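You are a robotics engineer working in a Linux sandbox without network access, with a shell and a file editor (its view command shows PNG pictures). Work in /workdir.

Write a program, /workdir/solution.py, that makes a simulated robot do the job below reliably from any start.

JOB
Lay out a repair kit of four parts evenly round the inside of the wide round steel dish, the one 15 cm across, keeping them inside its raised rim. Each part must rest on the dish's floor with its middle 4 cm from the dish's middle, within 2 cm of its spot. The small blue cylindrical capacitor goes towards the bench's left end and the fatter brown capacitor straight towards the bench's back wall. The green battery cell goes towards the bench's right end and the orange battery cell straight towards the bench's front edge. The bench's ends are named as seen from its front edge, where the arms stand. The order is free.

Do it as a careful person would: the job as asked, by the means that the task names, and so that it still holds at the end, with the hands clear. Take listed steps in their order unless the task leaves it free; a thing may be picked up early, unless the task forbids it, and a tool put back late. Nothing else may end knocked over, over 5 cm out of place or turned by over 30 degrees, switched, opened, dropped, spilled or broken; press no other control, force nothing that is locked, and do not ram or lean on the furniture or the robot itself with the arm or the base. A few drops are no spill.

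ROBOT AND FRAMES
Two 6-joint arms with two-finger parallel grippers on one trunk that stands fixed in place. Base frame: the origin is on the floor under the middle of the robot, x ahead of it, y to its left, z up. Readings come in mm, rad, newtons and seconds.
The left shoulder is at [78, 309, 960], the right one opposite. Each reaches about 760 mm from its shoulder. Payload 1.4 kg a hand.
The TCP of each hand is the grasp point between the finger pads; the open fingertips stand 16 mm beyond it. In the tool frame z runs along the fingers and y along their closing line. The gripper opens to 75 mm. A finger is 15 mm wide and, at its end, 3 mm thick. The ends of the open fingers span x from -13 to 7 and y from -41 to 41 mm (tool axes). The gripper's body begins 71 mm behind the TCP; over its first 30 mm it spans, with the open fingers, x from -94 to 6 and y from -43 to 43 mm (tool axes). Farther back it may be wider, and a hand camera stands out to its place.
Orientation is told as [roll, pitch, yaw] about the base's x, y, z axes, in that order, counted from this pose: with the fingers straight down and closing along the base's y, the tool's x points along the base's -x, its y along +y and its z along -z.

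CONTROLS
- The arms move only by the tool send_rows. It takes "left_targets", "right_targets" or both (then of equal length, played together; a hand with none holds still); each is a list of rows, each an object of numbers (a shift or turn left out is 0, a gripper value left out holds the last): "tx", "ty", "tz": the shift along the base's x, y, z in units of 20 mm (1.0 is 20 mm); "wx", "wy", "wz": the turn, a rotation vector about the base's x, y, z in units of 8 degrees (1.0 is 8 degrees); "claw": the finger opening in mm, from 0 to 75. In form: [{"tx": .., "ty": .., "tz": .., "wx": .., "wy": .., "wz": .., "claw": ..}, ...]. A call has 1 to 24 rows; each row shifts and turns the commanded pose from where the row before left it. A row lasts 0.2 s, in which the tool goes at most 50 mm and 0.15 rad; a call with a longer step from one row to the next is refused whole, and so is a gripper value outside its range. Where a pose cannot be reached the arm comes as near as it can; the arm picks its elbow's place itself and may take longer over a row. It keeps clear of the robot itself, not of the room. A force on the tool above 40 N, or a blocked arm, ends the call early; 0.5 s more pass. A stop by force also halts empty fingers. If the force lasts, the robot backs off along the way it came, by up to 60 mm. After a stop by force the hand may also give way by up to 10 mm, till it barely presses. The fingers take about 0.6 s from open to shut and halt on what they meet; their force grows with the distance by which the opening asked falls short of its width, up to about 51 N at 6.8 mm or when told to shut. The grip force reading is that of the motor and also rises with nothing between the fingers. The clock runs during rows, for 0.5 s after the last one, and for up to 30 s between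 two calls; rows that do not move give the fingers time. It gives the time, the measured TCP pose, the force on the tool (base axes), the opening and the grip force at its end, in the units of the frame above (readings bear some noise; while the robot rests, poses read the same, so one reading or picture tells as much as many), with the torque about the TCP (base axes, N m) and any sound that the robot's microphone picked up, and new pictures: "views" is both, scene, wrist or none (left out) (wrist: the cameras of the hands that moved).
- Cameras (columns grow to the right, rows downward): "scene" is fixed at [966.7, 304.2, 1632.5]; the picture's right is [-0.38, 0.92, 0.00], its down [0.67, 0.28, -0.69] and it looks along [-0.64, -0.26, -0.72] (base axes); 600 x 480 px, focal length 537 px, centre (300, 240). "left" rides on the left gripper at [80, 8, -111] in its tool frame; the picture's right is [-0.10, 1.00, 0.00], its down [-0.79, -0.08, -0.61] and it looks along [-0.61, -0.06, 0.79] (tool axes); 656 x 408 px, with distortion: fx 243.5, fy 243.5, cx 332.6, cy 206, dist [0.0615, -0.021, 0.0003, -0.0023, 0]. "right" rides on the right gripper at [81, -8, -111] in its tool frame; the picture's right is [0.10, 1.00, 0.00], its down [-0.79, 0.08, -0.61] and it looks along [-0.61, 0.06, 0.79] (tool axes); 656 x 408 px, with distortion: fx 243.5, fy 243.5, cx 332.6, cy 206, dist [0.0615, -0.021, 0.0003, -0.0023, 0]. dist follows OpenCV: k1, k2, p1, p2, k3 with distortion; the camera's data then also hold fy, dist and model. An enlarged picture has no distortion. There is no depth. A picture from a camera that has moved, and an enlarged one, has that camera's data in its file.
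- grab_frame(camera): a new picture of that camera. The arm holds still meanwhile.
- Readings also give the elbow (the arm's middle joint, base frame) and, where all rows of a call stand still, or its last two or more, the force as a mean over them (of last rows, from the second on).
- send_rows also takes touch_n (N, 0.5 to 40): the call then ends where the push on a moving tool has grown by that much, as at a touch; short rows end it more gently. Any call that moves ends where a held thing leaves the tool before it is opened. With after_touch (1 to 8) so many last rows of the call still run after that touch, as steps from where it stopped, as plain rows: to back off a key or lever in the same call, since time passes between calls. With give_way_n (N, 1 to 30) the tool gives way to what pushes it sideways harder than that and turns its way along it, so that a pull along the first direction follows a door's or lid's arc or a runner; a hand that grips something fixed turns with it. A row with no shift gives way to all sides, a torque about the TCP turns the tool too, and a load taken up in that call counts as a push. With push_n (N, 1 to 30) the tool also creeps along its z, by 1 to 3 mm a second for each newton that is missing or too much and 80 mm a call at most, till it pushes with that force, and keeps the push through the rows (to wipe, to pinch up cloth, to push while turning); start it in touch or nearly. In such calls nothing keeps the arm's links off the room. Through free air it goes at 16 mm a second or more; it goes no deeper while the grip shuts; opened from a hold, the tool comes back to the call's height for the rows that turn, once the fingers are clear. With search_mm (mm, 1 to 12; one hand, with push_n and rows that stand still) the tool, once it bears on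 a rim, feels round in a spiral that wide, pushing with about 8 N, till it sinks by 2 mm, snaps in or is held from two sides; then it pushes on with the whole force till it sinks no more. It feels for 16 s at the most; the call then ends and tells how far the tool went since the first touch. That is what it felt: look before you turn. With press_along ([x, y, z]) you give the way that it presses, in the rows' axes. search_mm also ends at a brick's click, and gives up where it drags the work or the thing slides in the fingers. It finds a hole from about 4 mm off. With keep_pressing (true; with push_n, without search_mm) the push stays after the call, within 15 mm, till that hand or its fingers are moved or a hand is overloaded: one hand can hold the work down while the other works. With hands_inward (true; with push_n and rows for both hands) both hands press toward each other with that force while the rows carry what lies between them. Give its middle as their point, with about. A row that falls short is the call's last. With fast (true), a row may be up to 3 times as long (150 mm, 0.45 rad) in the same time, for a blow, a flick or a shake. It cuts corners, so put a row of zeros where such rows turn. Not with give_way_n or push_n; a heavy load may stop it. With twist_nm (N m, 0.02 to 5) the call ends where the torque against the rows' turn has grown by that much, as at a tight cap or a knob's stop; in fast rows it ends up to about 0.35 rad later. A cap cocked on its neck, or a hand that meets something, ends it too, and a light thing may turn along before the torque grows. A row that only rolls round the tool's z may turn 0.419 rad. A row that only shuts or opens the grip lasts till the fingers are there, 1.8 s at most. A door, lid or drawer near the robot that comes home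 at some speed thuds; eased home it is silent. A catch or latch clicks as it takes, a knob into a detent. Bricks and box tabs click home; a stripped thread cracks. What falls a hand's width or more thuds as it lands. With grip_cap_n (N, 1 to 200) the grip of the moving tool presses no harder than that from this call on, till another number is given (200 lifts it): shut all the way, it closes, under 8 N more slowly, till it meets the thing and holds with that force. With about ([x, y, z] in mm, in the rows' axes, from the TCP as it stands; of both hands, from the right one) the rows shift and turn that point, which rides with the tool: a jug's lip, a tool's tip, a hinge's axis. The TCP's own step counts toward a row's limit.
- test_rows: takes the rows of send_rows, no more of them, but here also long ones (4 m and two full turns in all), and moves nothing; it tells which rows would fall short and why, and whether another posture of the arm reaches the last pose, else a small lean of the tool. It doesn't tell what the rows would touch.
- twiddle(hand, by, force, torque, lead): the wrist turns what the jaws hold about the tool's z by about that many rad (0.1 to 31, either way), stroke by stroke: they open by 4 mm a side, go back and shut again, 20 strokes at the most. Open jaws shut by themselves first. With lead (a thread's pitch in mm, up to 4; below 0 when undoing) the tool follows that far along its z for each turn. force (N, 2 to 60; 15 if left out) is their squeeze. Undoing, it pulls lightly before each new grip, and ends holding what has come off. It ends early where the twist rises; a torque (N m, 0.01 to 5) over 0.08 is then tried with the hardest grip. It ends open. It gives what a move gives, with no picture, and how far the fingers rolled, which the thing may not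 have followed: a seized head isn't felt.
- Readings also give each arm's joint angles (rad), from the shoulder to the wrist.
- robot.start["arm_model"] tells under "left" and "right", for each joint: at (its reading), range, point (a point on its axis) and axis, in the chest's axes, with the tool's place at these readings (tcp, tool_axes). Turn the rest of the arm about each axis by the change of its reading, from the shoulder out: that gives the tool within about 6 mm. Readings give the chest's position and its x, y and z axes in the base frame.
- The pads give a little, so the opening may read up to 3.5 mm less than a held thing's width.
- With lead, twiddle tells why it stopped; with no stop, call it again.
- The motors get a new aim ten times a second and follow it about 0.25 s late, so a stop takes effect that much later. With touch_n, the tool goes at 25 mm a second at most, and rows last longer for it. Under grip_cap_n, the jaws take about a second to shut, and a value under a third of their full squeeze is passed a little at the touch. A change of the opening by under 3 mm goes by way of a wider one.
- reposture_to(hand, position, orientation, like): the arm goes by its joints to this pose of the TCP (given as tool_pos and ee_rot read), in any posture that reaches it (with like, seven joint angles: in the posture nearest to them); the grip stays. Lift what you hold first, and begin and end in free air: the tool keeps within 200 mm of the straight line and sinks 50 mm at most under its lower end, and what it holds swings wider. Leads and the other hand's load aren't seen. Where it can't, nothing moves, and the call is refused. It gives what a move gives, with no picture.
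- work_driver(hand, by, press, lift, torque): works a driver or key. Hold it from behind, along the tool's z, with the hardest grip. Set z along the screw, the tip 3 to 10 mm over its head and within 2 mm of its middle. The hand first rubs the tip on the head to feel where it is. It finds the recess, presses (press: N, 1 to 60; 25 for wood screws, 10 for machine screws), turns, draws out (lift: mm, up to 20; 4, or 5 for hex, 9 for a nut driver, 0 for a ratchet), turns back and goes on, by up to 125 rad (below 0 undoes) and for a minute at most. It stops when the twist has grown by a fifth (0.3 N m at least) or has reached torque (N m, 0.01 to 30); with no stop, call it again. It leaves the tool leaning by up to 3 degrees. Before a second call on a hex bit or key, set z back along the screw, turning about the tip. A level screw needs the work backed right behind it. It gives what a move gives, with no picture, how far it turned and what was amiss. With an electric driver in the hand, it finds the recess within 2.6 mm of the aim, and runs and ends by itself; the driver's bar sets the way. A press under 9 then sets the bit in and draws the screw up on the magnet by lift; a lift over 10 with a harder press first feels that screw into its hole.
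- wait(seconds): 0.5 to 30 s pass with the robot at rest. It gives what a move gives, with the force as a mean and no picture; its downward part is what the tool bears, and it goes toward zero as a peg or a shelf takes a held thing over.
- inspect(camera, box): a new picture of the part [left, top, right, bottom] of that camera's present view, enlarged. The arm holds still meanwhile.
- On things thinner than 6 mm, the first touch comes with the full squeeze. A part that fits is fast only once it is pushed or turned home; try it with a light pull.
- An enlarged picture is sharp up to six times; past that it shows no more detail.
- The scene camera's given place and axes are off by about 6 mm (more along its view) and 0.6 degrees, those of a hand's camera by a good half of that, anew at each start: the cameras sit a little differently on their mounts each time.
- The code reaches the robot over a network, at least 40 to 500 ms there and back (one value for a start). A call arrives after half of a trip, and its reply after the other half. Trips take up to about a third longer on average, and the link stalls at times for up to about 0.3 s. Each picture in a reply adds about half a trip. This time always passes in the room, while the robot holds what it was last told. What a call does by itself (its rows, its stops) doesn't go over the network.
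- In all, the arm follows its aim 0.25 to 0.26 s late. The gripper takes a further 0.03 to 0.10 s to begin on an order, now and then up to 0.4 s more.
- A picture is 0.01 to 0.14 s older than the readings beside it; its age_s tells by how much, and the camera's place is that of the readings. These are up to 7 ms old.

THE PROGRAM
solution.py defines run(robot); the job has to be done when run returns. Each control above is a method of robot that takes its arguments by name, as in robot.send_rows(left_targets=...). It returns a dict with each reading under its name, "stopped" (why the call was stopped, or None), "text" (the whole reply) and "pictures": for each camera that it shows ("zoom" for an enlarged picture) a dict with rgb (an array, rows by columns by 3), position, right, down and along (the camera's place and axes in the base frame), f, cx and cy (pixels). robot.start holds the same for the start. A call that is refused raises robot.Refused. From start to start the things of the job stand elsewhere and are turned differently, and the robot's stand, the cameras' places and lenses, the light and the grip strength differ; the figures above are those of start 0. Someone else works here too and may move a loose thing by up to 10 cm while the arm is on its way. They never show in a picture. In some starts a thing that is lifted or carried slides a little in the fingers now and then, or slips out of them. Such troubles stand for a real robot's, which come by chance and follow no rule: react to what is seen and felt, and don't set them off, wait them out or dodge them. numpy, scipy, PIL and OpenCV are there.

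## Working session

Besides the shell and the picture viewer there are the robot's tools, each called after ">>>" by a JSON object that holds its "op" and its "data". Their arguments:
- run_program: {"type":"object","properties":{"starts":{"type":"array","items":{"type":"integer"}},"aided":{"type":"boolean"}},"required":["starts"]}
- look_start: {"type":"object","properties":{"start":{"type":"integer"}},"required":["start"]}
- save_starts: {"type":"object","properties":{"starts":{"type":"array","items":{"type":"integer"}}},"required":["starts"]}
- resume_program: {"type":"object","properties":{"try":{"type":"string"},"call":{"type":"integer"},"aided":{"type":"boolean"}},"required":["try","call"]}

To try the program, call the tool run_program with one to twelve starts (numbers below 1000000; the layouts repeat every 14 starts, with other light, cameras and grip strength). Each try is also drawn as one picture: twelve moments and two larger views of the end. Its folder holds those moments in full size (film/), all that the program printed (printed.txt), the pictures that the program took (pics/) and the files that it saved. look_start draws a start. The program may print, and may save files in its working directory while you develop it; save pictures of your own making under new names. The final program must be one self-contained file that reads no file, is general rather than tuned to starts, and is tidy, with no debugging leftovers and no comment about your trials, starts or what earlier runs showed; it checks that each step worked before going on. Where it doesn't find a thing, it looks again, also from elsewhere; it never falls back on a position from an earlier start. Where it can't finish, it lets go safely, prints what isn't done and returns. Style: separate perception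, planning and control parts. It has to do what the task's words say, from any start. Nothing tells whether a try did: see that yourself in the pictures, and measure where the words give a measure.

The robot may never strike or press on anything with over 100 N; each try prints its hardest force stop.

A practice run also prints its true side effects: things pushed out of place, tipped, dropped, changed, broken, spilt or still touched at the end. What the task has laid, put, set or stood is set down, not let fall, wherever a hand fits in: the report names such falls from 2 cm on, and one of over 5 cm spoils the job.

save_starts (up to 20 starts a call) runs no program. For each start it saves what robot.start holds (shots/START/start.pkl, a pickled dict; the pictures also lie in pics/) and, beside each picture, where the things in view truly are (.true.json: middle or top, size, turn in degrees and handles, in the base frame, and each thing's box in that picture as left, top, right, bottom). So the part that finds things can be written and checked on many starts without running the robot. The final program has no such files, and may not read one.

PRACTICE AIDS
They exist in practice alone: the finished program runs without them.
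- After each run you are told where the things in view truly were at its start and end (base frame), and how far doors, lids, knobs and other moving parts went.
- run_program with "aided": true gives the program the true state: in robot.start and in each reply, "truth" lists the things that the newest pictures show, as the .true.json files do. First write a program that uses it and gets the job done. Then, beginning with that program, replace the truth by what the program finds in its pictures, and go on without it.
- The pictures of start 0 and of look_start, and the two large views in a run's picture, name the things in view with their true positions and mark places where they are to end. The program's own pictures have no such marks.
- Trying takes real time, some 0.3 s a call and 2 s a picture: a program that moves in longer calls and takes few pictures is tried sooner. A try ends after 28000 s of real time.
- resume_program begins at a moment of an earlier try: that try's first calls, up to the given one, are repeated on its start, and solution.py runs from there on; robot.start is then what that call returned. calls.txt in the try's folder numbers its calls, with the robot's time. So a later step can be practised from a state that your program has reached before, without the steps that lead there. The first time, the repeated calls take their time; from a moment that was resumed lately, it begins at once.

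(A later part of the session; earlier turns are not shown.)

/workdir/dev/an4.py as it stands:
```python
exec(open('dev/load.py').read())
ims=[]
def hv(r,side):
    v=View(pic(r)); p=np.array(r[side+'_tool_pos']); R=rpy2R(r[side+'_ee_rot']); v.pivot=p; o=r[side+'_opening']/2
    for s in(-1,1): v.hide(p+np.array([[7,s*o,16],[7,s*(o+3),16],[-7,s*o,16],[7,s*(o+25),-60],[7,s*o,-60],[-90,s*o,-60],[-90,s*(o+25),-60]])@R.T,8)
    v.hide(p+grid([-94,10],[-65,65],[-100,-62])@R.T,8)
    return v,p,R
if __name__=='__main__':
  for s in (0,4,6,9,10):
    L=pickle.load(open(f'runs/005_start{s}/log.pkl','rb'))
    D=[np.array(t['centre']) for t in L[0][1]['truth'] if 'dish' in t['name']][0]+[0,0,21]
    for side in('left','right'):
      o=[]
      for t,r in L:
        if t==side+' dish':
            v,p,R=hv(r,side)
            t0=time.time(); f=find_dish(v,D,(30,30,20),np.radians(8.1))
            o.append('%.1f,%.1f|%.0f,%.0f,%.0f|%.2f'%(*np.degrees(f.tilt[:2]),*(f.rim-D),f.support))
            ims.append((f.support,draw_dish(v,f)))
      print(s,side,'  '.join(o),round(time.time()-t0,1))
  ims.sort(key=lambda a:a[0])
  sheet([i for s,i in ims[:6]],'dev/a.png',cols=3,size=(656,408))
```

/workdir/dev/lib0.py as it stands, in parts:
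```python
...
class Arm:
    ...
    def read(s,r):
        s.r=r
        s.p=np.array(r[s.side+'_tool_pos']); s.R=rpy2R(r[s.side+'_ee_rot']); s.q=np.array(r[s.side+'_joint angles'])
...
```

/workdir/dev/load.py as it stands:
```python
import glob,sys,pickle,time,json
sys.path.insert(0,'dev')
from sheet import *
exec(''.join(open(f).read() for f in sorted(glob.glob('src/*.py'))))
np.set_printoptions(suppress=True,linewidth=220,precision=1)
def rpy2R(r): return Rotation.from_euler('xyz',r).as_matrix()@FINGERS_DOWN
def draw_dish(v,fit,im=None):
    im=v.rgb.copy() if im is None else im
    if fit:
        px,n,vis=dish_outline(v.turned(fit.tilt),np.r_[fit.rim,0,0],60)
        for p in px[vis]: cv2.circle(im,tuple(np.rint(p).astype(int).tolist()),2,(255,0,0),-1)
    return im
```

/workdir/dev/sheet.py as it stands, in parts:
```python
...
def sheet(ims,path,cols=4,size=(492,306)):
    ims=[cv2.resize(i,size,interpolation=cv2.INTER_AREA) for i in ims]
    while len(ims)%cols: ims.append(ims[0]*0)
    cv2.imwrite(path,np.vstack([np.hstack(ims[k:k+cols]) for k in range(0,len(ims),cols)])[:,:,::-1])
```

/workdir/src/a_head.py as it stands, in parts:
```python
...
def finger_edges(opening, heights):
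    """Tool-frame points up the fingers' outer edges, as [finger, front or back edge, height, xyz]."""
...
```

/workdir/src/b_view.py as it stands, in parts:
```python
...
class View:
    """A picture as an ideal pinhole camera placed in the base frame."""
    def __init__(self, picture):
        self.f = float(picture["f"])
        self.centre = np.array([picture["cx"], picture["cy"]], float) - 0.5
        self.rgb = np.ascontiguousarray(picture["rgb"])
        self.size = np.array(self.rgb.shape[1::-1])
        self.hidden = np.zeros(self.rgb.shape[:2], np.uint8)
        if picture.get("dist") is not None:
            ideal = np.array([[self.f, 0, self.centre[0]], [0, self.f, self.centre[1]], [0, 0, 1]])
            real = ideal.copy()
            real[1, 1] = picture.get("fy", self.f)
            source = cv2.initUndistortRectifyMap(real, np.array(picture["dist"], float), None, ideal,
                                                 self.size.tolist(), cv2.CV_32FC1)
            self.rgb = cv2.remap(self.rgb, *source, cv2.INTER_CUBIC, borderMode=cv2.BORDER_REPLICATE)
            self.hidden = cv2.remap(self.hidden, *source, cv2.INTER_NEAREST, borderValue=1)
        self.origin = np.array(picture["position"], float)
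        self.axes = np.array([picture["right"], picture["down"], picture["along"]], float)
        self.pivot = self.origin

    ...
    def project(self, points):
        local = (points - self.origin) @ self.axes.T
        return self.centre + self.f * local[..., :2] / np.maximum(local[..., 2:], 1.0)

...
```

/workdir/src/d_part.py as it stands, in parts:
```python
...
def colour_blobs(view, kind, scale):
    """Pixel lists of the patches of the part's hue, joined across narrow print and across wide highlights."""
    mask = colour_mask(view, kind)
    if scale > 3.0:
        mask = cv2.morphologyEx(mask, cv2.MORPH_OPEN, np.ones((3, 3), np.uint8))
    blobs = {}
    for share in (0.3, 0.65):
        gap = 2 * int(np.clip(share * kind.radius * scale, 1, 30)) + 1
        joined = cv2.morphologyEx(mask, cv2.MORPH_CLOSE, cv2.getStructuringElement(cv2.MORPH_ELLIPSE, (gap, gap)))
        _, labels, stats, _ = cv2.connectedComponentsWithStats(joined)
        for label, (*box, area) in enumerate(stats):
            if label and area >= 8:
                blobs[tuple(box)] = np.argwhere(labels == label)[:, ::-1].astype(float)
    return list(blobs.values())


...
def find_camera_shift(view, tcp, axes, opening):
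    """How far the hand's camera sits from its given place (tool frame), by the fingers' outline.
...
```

View /workdir/dev/a.png

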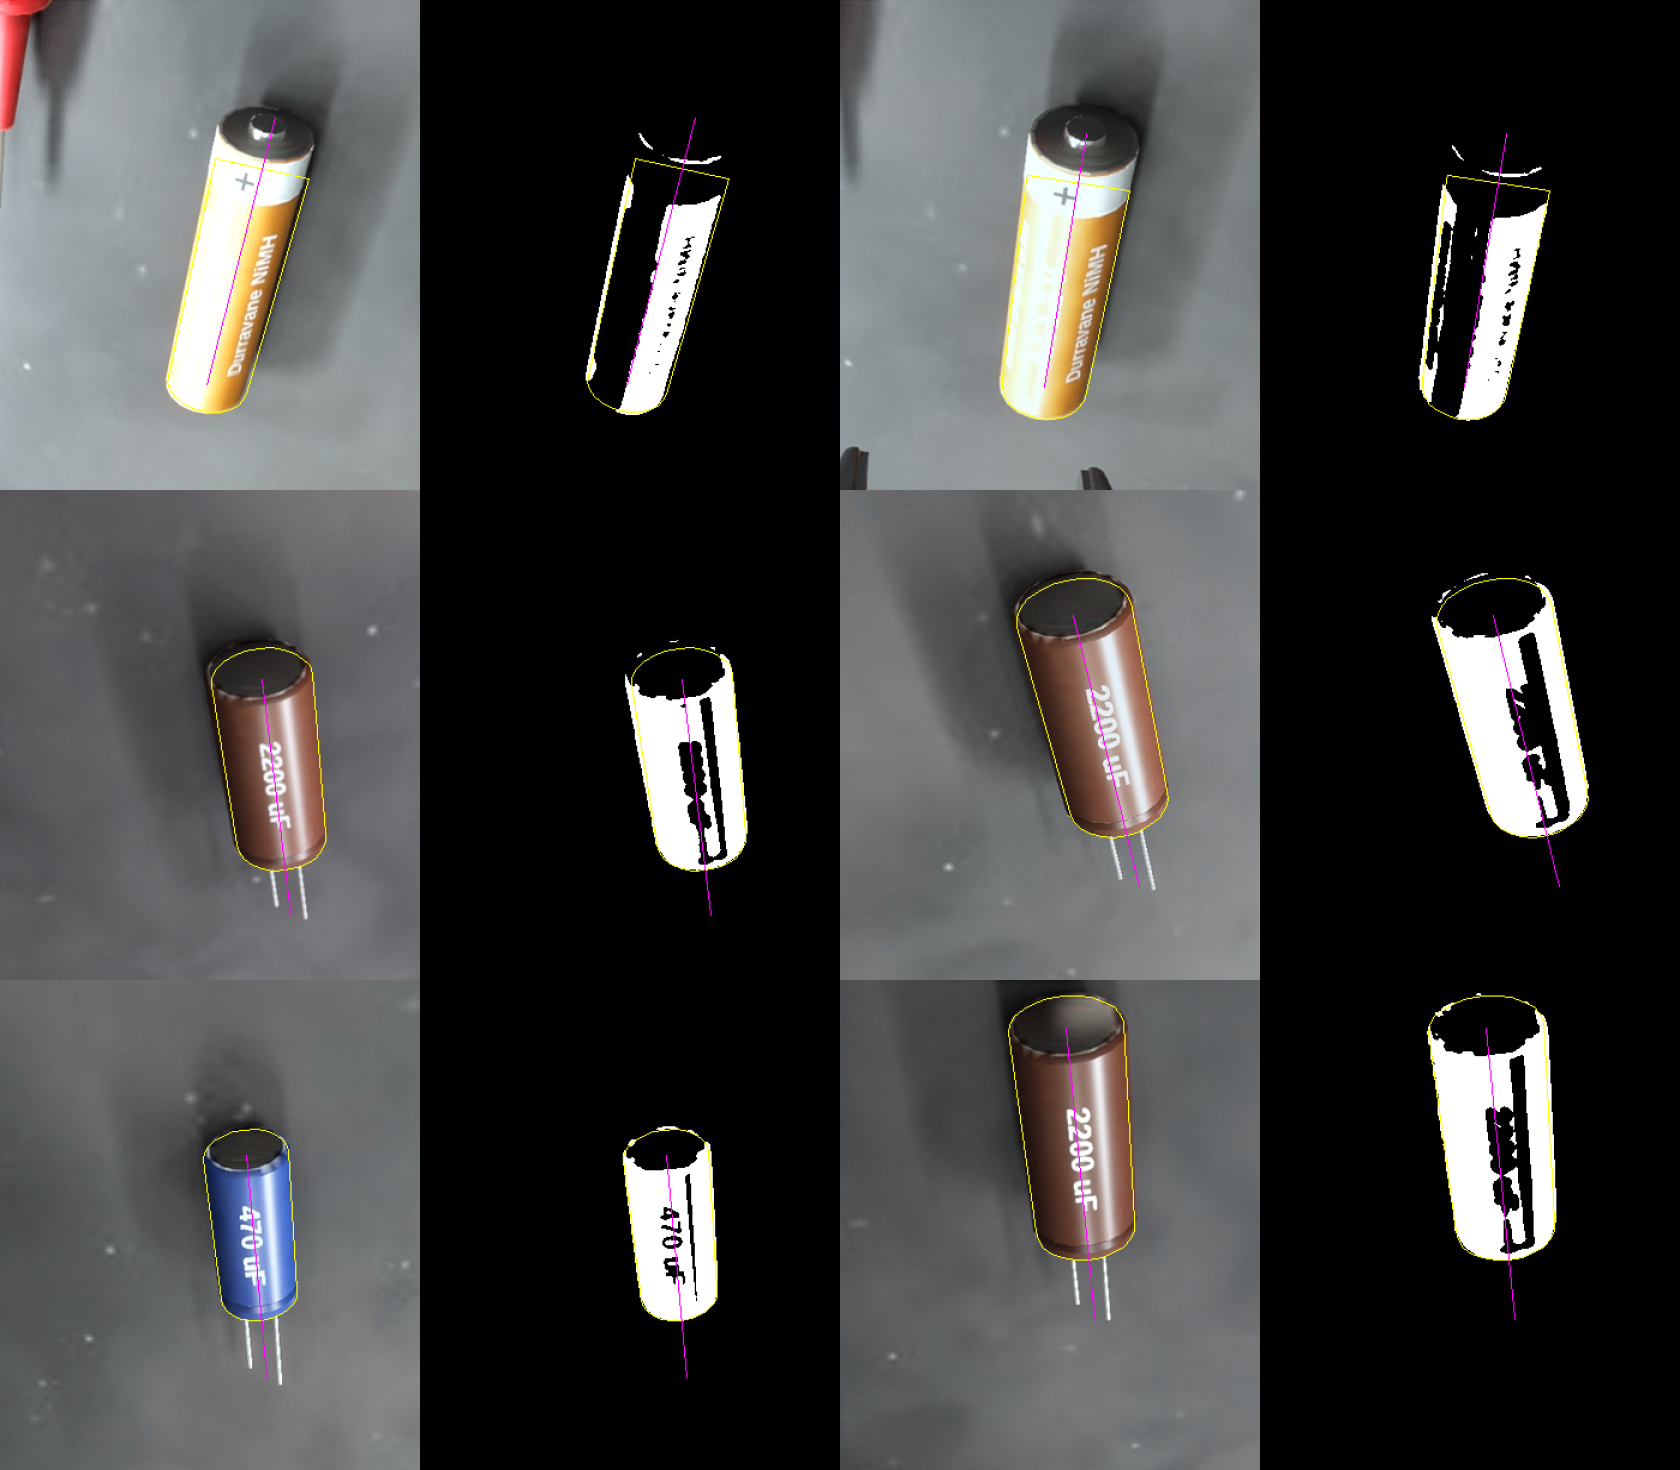

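```bash
cd /workdir; python - <<'E'
s=open('src/d_part.py').read()
s=s.replace('''    if scale > 3.0:
        mask = cv2.morphologyEx(mask, cv2.MORPH_OPEN, np.ones((3, 3), np.uint8))
''','''    if scale > 2.5:
        mask = cv2.morphologyEx(mask, cv2.MORPH_OPEN, np.ones((2, 2), np.uint8), borderValue=1)
    if scale > 2.5 and not kind.leads:
        # A sliver of the sleeve shows beyond the white band; it isn't part of the coloured cylinder.
        _, labels, stats, _ = cv2.connectedComponentsWithStats(mask)
        mask &= stats[labels, cv2.CC_STAT_AREA] > 8 * scale ** 2
''')
s=s.replace(", borderValue=1)\n    if scale",")\n    if scale")
open('src/d_part.py','w').write(s)
E
python dev/an8.py | tail -10
cat > dev/an11.py <<'E'
exec(open('dev/an4.py').read().split("if __name__")[0])
for s in (0,4,6,9,10):
    L=pickle.load(open(f'runs/005_start{s}/log.pkl','rb'))
    for side in('left','right'):
      o=[]
      for t,r in L:
        if t in(side+' dish',side+' part'):
            v,p,R=hv(r,side); t0=time.time()
            sh,q=find_camera_shift(v,p,R,r[side+'_opening'])
            o.append('%.1f,%.1f,%.1f|%.1f'%(*sh,q))
      print(s,side,'  '.join(o),round(time.time()-t0,1))
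E
python dev/an11.py
```

```text
0 left blu [-4.7 -7.5 -9.9] yaw -90 e0.12 1 | blu [-4.9 -7.8 -8.9] yaw -90 e0.09 1 | bro [ -5.3  -6.2 -10.3] yaw -90 e0.23 1 | bro [-4.9 -6.1 -9.2] yaw -90 e0.12 1
0 right gre [-3.5  4.7 -1. ] yaw -91 e0.09 1 | gre [-4.3  3.6 -1.5] yaw -91 e0.12 1 | ora [-2.8  3.1  0.5] yaw -91 e0.09 1 | ora [-4.   1.9  0.4] yaw -91 e0.10 1
4 left blu [5.  3.3 0.4] yaw -92 e0.11 1 | blu [4.8 2.7 0.7] yaw -92 e0.10 1 | bro [ 4.9  2.9 -0.1] yaw -92 e0.35 1 | bro [ 4.9  1.1 -0.9] yaw -92 e0.53 1
4 right gre [ 1.2  8.3 -3.5] yaw -93 e0.17 1 | gre [ 0.3  9.7 -3.6] yaw -92 e0.18 1 | ora [2.1 8.9 0.5] yaw -92 e0.20 1 | ora [ 1.7  8.9 -0.7] yaw -92 e0.20 1
6 left blu [  5.9 -11.3   0.3] yaw -90 e0.10 1 | blu [ 4.4 -9.7  0.5] yaw -90 e0.09 1 | bro [ 7.2 -6.1  5.5] yaw -89 e0.12 1 | bro [ 7.3 -4.7  5.5] yaw -89 e0.10 1
6 right gre [-4.6 15.1 -6.8] yaw -88 e0.14 1 | gre [-2.6 16.  -6.7] yaw -88 e0.19 1 | ora [ -2.5  13.8 -11.3] yaw -88 e0.34 1 | ora [-1.2 16.  -9.7] yaw -88 e0.30 1
9 left blu [ 5.  -3.7  0. ] yaw -92 e0.12 1 | blu [ 2.9 -3.8 -1. ] yaw -91 e0.11 1 | bro [6.5 2.6 4.4] yaw -92 e0.22 1 | bro [4.1 1.6 3.9] yaw -92 e0.18 1
9 right gre [ 4.1 -2.9 -4.5] yaw -88 e0.22 1 | gre [ 3.5 -0.1 -4.6] yaw -88 e0.24 1 | ora [ 4.  -3.9 -2.9] yaw -89 e0.24 1 | ora [ 3.9 -1.4 -3. ] yaw -89 e0.28 1
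10 left blu [  7.4 -17.1  -1.4] yaw -91 e0.10 1 | blu [  5.8 -15.2  -0.6] yaw -91 e0.09 1 | bro [  8.2 -17.5   0.5] yaw -91 e0.25 1 | bro [  6.7 -15.3   1.3] yaw -91 e0.12 1
10 right gre [6.6 6.7 2.6] yaw -90 e0.15 1 | gre [5.4 7.4 2.4] yaw -90 e0.15 1 | ora [6.9 5.8 4.4] yaw -90 e0.15 1 | ora [5.7 5.8 4.5] yaw -90 e0.13 1
0 left -1.2,2.4,2.2|1.0  -1.2,3.0,1.8|1.0  -1.2,2.6,1.6|1.0  -2.2,2.8,2.8|1.0  -4.8,2.4,7.8|1.0  -2.8,2.8,4.4|0.9  -2.0,1.8,1.2|1.0  -5.4,1.6,8.4|1.0  -4.2,2.2,6.6|0.9  -5.2,2.0,7.6|1.0  -4.6,2.0,7.8|1.0 1.1
0 right -3.8,-4.4,7.2|0.7  -4.0,-4.2,7.4|0.9  -4.0,-4.6,7.2|0.8  -4.2,-4.2,7.4|0.9  -6.0,-4.0,9.2|1.0  -5.4,-4.2,8.0|1.0  -5.0,-4.6,8.2|1.0  -5.4,-4.6,10.0|1.0  -4.6,-4.2,7.4|1.0  -4.6,-4.2,7.4|1.0  -4.8,-4.2,7.6|1.0 0.7
4 left 9.4,-7.8,-4.8|0.6  -7.2,-2.4,11.6|0.9  -6.6,-2.2,10.8|0.7  -6.8,-2.4,11.0|0.9  -6.6,-2.4,10.8|1.0  -6.8,-2.2,10.8|1.0  -5.6,-3.6,9.8|1.0  -6.0,-3.2,11.4|1.0  -6.2,-3.4,11.2|1.0  -6.4,-3.2,10.6|1.0  -6.4,-3.0,10.6|1.0 0.7
4 right -0.2,2.2,8.2|1.0  -0.6,2.0,8.6|1.0  0.4,1.8,6.0|1.0  -0.8,2.0,8.8|1.0  -1.2,2.0,8.8|1.0  -1.0,2.0,9.0|1.0  -1.2,1.4,9.4|1.0  -2.2,1.6,11.2|1.0  -1.0,1.6,8.2|1.0  -1.8,2.2,11.0|1.0  -1.4,2.4,10.0|1.0 1.2
6 left -2.0,-2.2,9.4|0.8  -1.0,-1.6,7.2|1.0  -0.6,-1.8,7.0|1.0  -1.0,-1.6,7.2|1.0  -3.0,-1.8,9.2|1.0  -2.2,-1.8,8.4|1.0  -2.8,-1.8,9.2|1.0  -3.8,-1.4,10.2|1.0  -2.6,-1.6,9.2|1.0  -2.8,-1.6,8.6|1.0  -2.8,-1.4,8.6|1.0 0.5
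6 right 1.8,-0.2,4.6|1.0  -0.4,0.0,8.6|1.0  0.2,0.2,7.6|1.0  1.6,-0.2,5.6|1.0  1.6,-0.2,4.4|1.0  -0.6,0.0,8.6|1.0  0.2,-0.2,6.4|1.0  0.0,0.0,7.2|1.0  -1.4,0.0,10.2|1.0  0.8,-0.2,6.8|1.0  -1.6,-0.2,10.4|1.0 0.6
9 left -5.0,1.8,9.0|0.8  -5.0,2.0,9.0|0.9  -5.8,2.2,10.2|1.0  -4.8,1.8,9.0|1.0  -5.6,1.8,10.0|1.0  -4.4,1.6,7.2|1.0  -4.0,1.2,7.0|1.0  -3.8,1.0,6.6|1.0  -6.0,1.4,10.6|1.0  -6.0,1.2,10.4|1.0  -5.8,1.4,9.4|1.0 0.6
9 right -8.6,2.8,11.4|1.0  -8.4,3.2,10.8|1.0  -8.6,3.0,11.6|1.0  -8.4,2.8,11.6|1.0  -8.6,3.0,11.6|1.0  -8.2,3.0,10.0|1.0  -8.4,3.0,10.0|1.0  -7.4,2.8,8.6|1.0  -7.6,2.8,10.2|1.0  -8.6,3.2,11.6|1.0  -7.8,3.2,10.8|1.0 0.6
10 left 2.6,-1.2,5.4|0.8  2.6,-1.2,5.4|1.0  8.4,-9.4,11.2|0.7  1.0,-1.6,7.8|0.9  1.2,-2.0,8.4|1.0  0.6,-2.0,9.2|1.0  0.8,-3.0,8.6|0.9  0.0,-2.8,9.0|1.0  1.2,-2.0,6.8|1.0  0.4,-2.2,8.2|1.0  0.4,-1.8,8.0|1.0 0.5
10 right -1.4,3.4,10.6|1.0  -1.0,3.4,10.8|1.0  -1.8,3.2,11.6|1.0  -1.2,3.2,11.0|1.0  -0.8,2.8,10.0|1.0  -0.6,2.8,10.4|1.0  -0.2,3.0,10.0|1.0  -0.6,2.6,11.0|0.9  -1.4,3.0,11.6|1.0  -1.4,3.4,11.4|1.0  -1.0,3.4,11.6|1.0 0.6
```

```bash
cd /workdir; cat > dev/an12.py <<'E'
exec(open('dev/an4.py').read().split("if __name__")[0])
ims=[]
for s in (0,4,6,9,10):
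    L=pickle.load(open(f'runs/005_start{s}/log.pkl','rb'))
    for side in('left','right'):
        r=[r for t,r in L if t==side+' dish'][0]; v,p,R=hv(r,side)
        A=v.axes@R; o=R.T@(v.origin-p)
        out=[]
        for r,op in zip([r for t,r in L if t==side+' tips'],(0,60)):
            z=View(pic(r)); 
            # orientation of the hand from the zoom's camera
            Rz=np.linalg.solve(z.axes,A); pz=z.origin-Rz@o
            sh,q=find_camera_shift(z,pz,Rz,op); out.append('%.1f,%.1f,%.1f|%.1f'%(*sh,q))
            if op==0: continue
            im=z.rgb.copy()
            for e in finger_edges(0,np.linspace(0,36,19))[:,0].reshape(-1,3): pass
            for im,op2 in ((im,60),(View(pic([r for t,r in L if t==side+' tips'][0])).rgb.copy(),0)):
                for e in finger_edges(op2,np.linspace(0,36,19))[:,0].reshape(-1,3):
                    cv2.circle(im,tuple(np.rint(z.project(pz+Rz@(e-sh))).astype(int).tolist()),1,(255,0,0),-1)
                if s in(6,9): ims.append(im)
        print(s,side,out,o,np.round(np.linalg.det(Rz),3))
sheet(ims[:6],'dev/a.png',cols=2,size=(984,612))
E
python dev/an12.py
```

```text
0 left ['4.0,3.4,-7.6|1.0', '-0.2,3.0,-1.2|0.9'] [  80.     7.2 -111.1] 1.0
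0 right ['2.4,-5.4,-3.4|0.8', '-3.2,-4.4,6.8|0.8'] [  80.5   -7.9 -110.6] 1.0
4 left ['0.6,-2.0,-0.4|1.0', '-6.8,-2.6,11.0|0.8'] [  80.9    7.9 -111.3] 1.0
4 right ['8.2,1.4,-6.2|1.0', '2.0,2.0,2.8|0.9'] [  80.4   -8.1 -110.5] 1.0
6 left ['5.0,-1.2,-3.0|1.0', '1.0,-1.6,2.6|0.9'] [  79.9    7.4 -110.4] 1.0
6 right ['8.8,-0.6,-6.0|1.0', '3.2,-0.2,2.0|0.9'] [  80.1   -7.6 -110.3] 1.0
9 left ['7.4,3.6,-10.0|0.7', '-1.6,2.4,2.8|0.8'] [  80.6    7.6 -111.3] 1.0
9 right ['2.2,2.0,-7.4|0.8', '-8.2,2.6,10.2|0.7'] [  80.6   -7.9 -110.6] 1.0
10 left ['1.2,-2.0,8.2|1.0', '6.2,-1.8,-0.4|0.9'] [  80.2    7.2 -111.3] 1.0
10 right ['1.6,3.0,5.8|1.0', '-0.4,3.0,8.4|0.8'] [  80.6   -8.1 -110.1] 1.0
```

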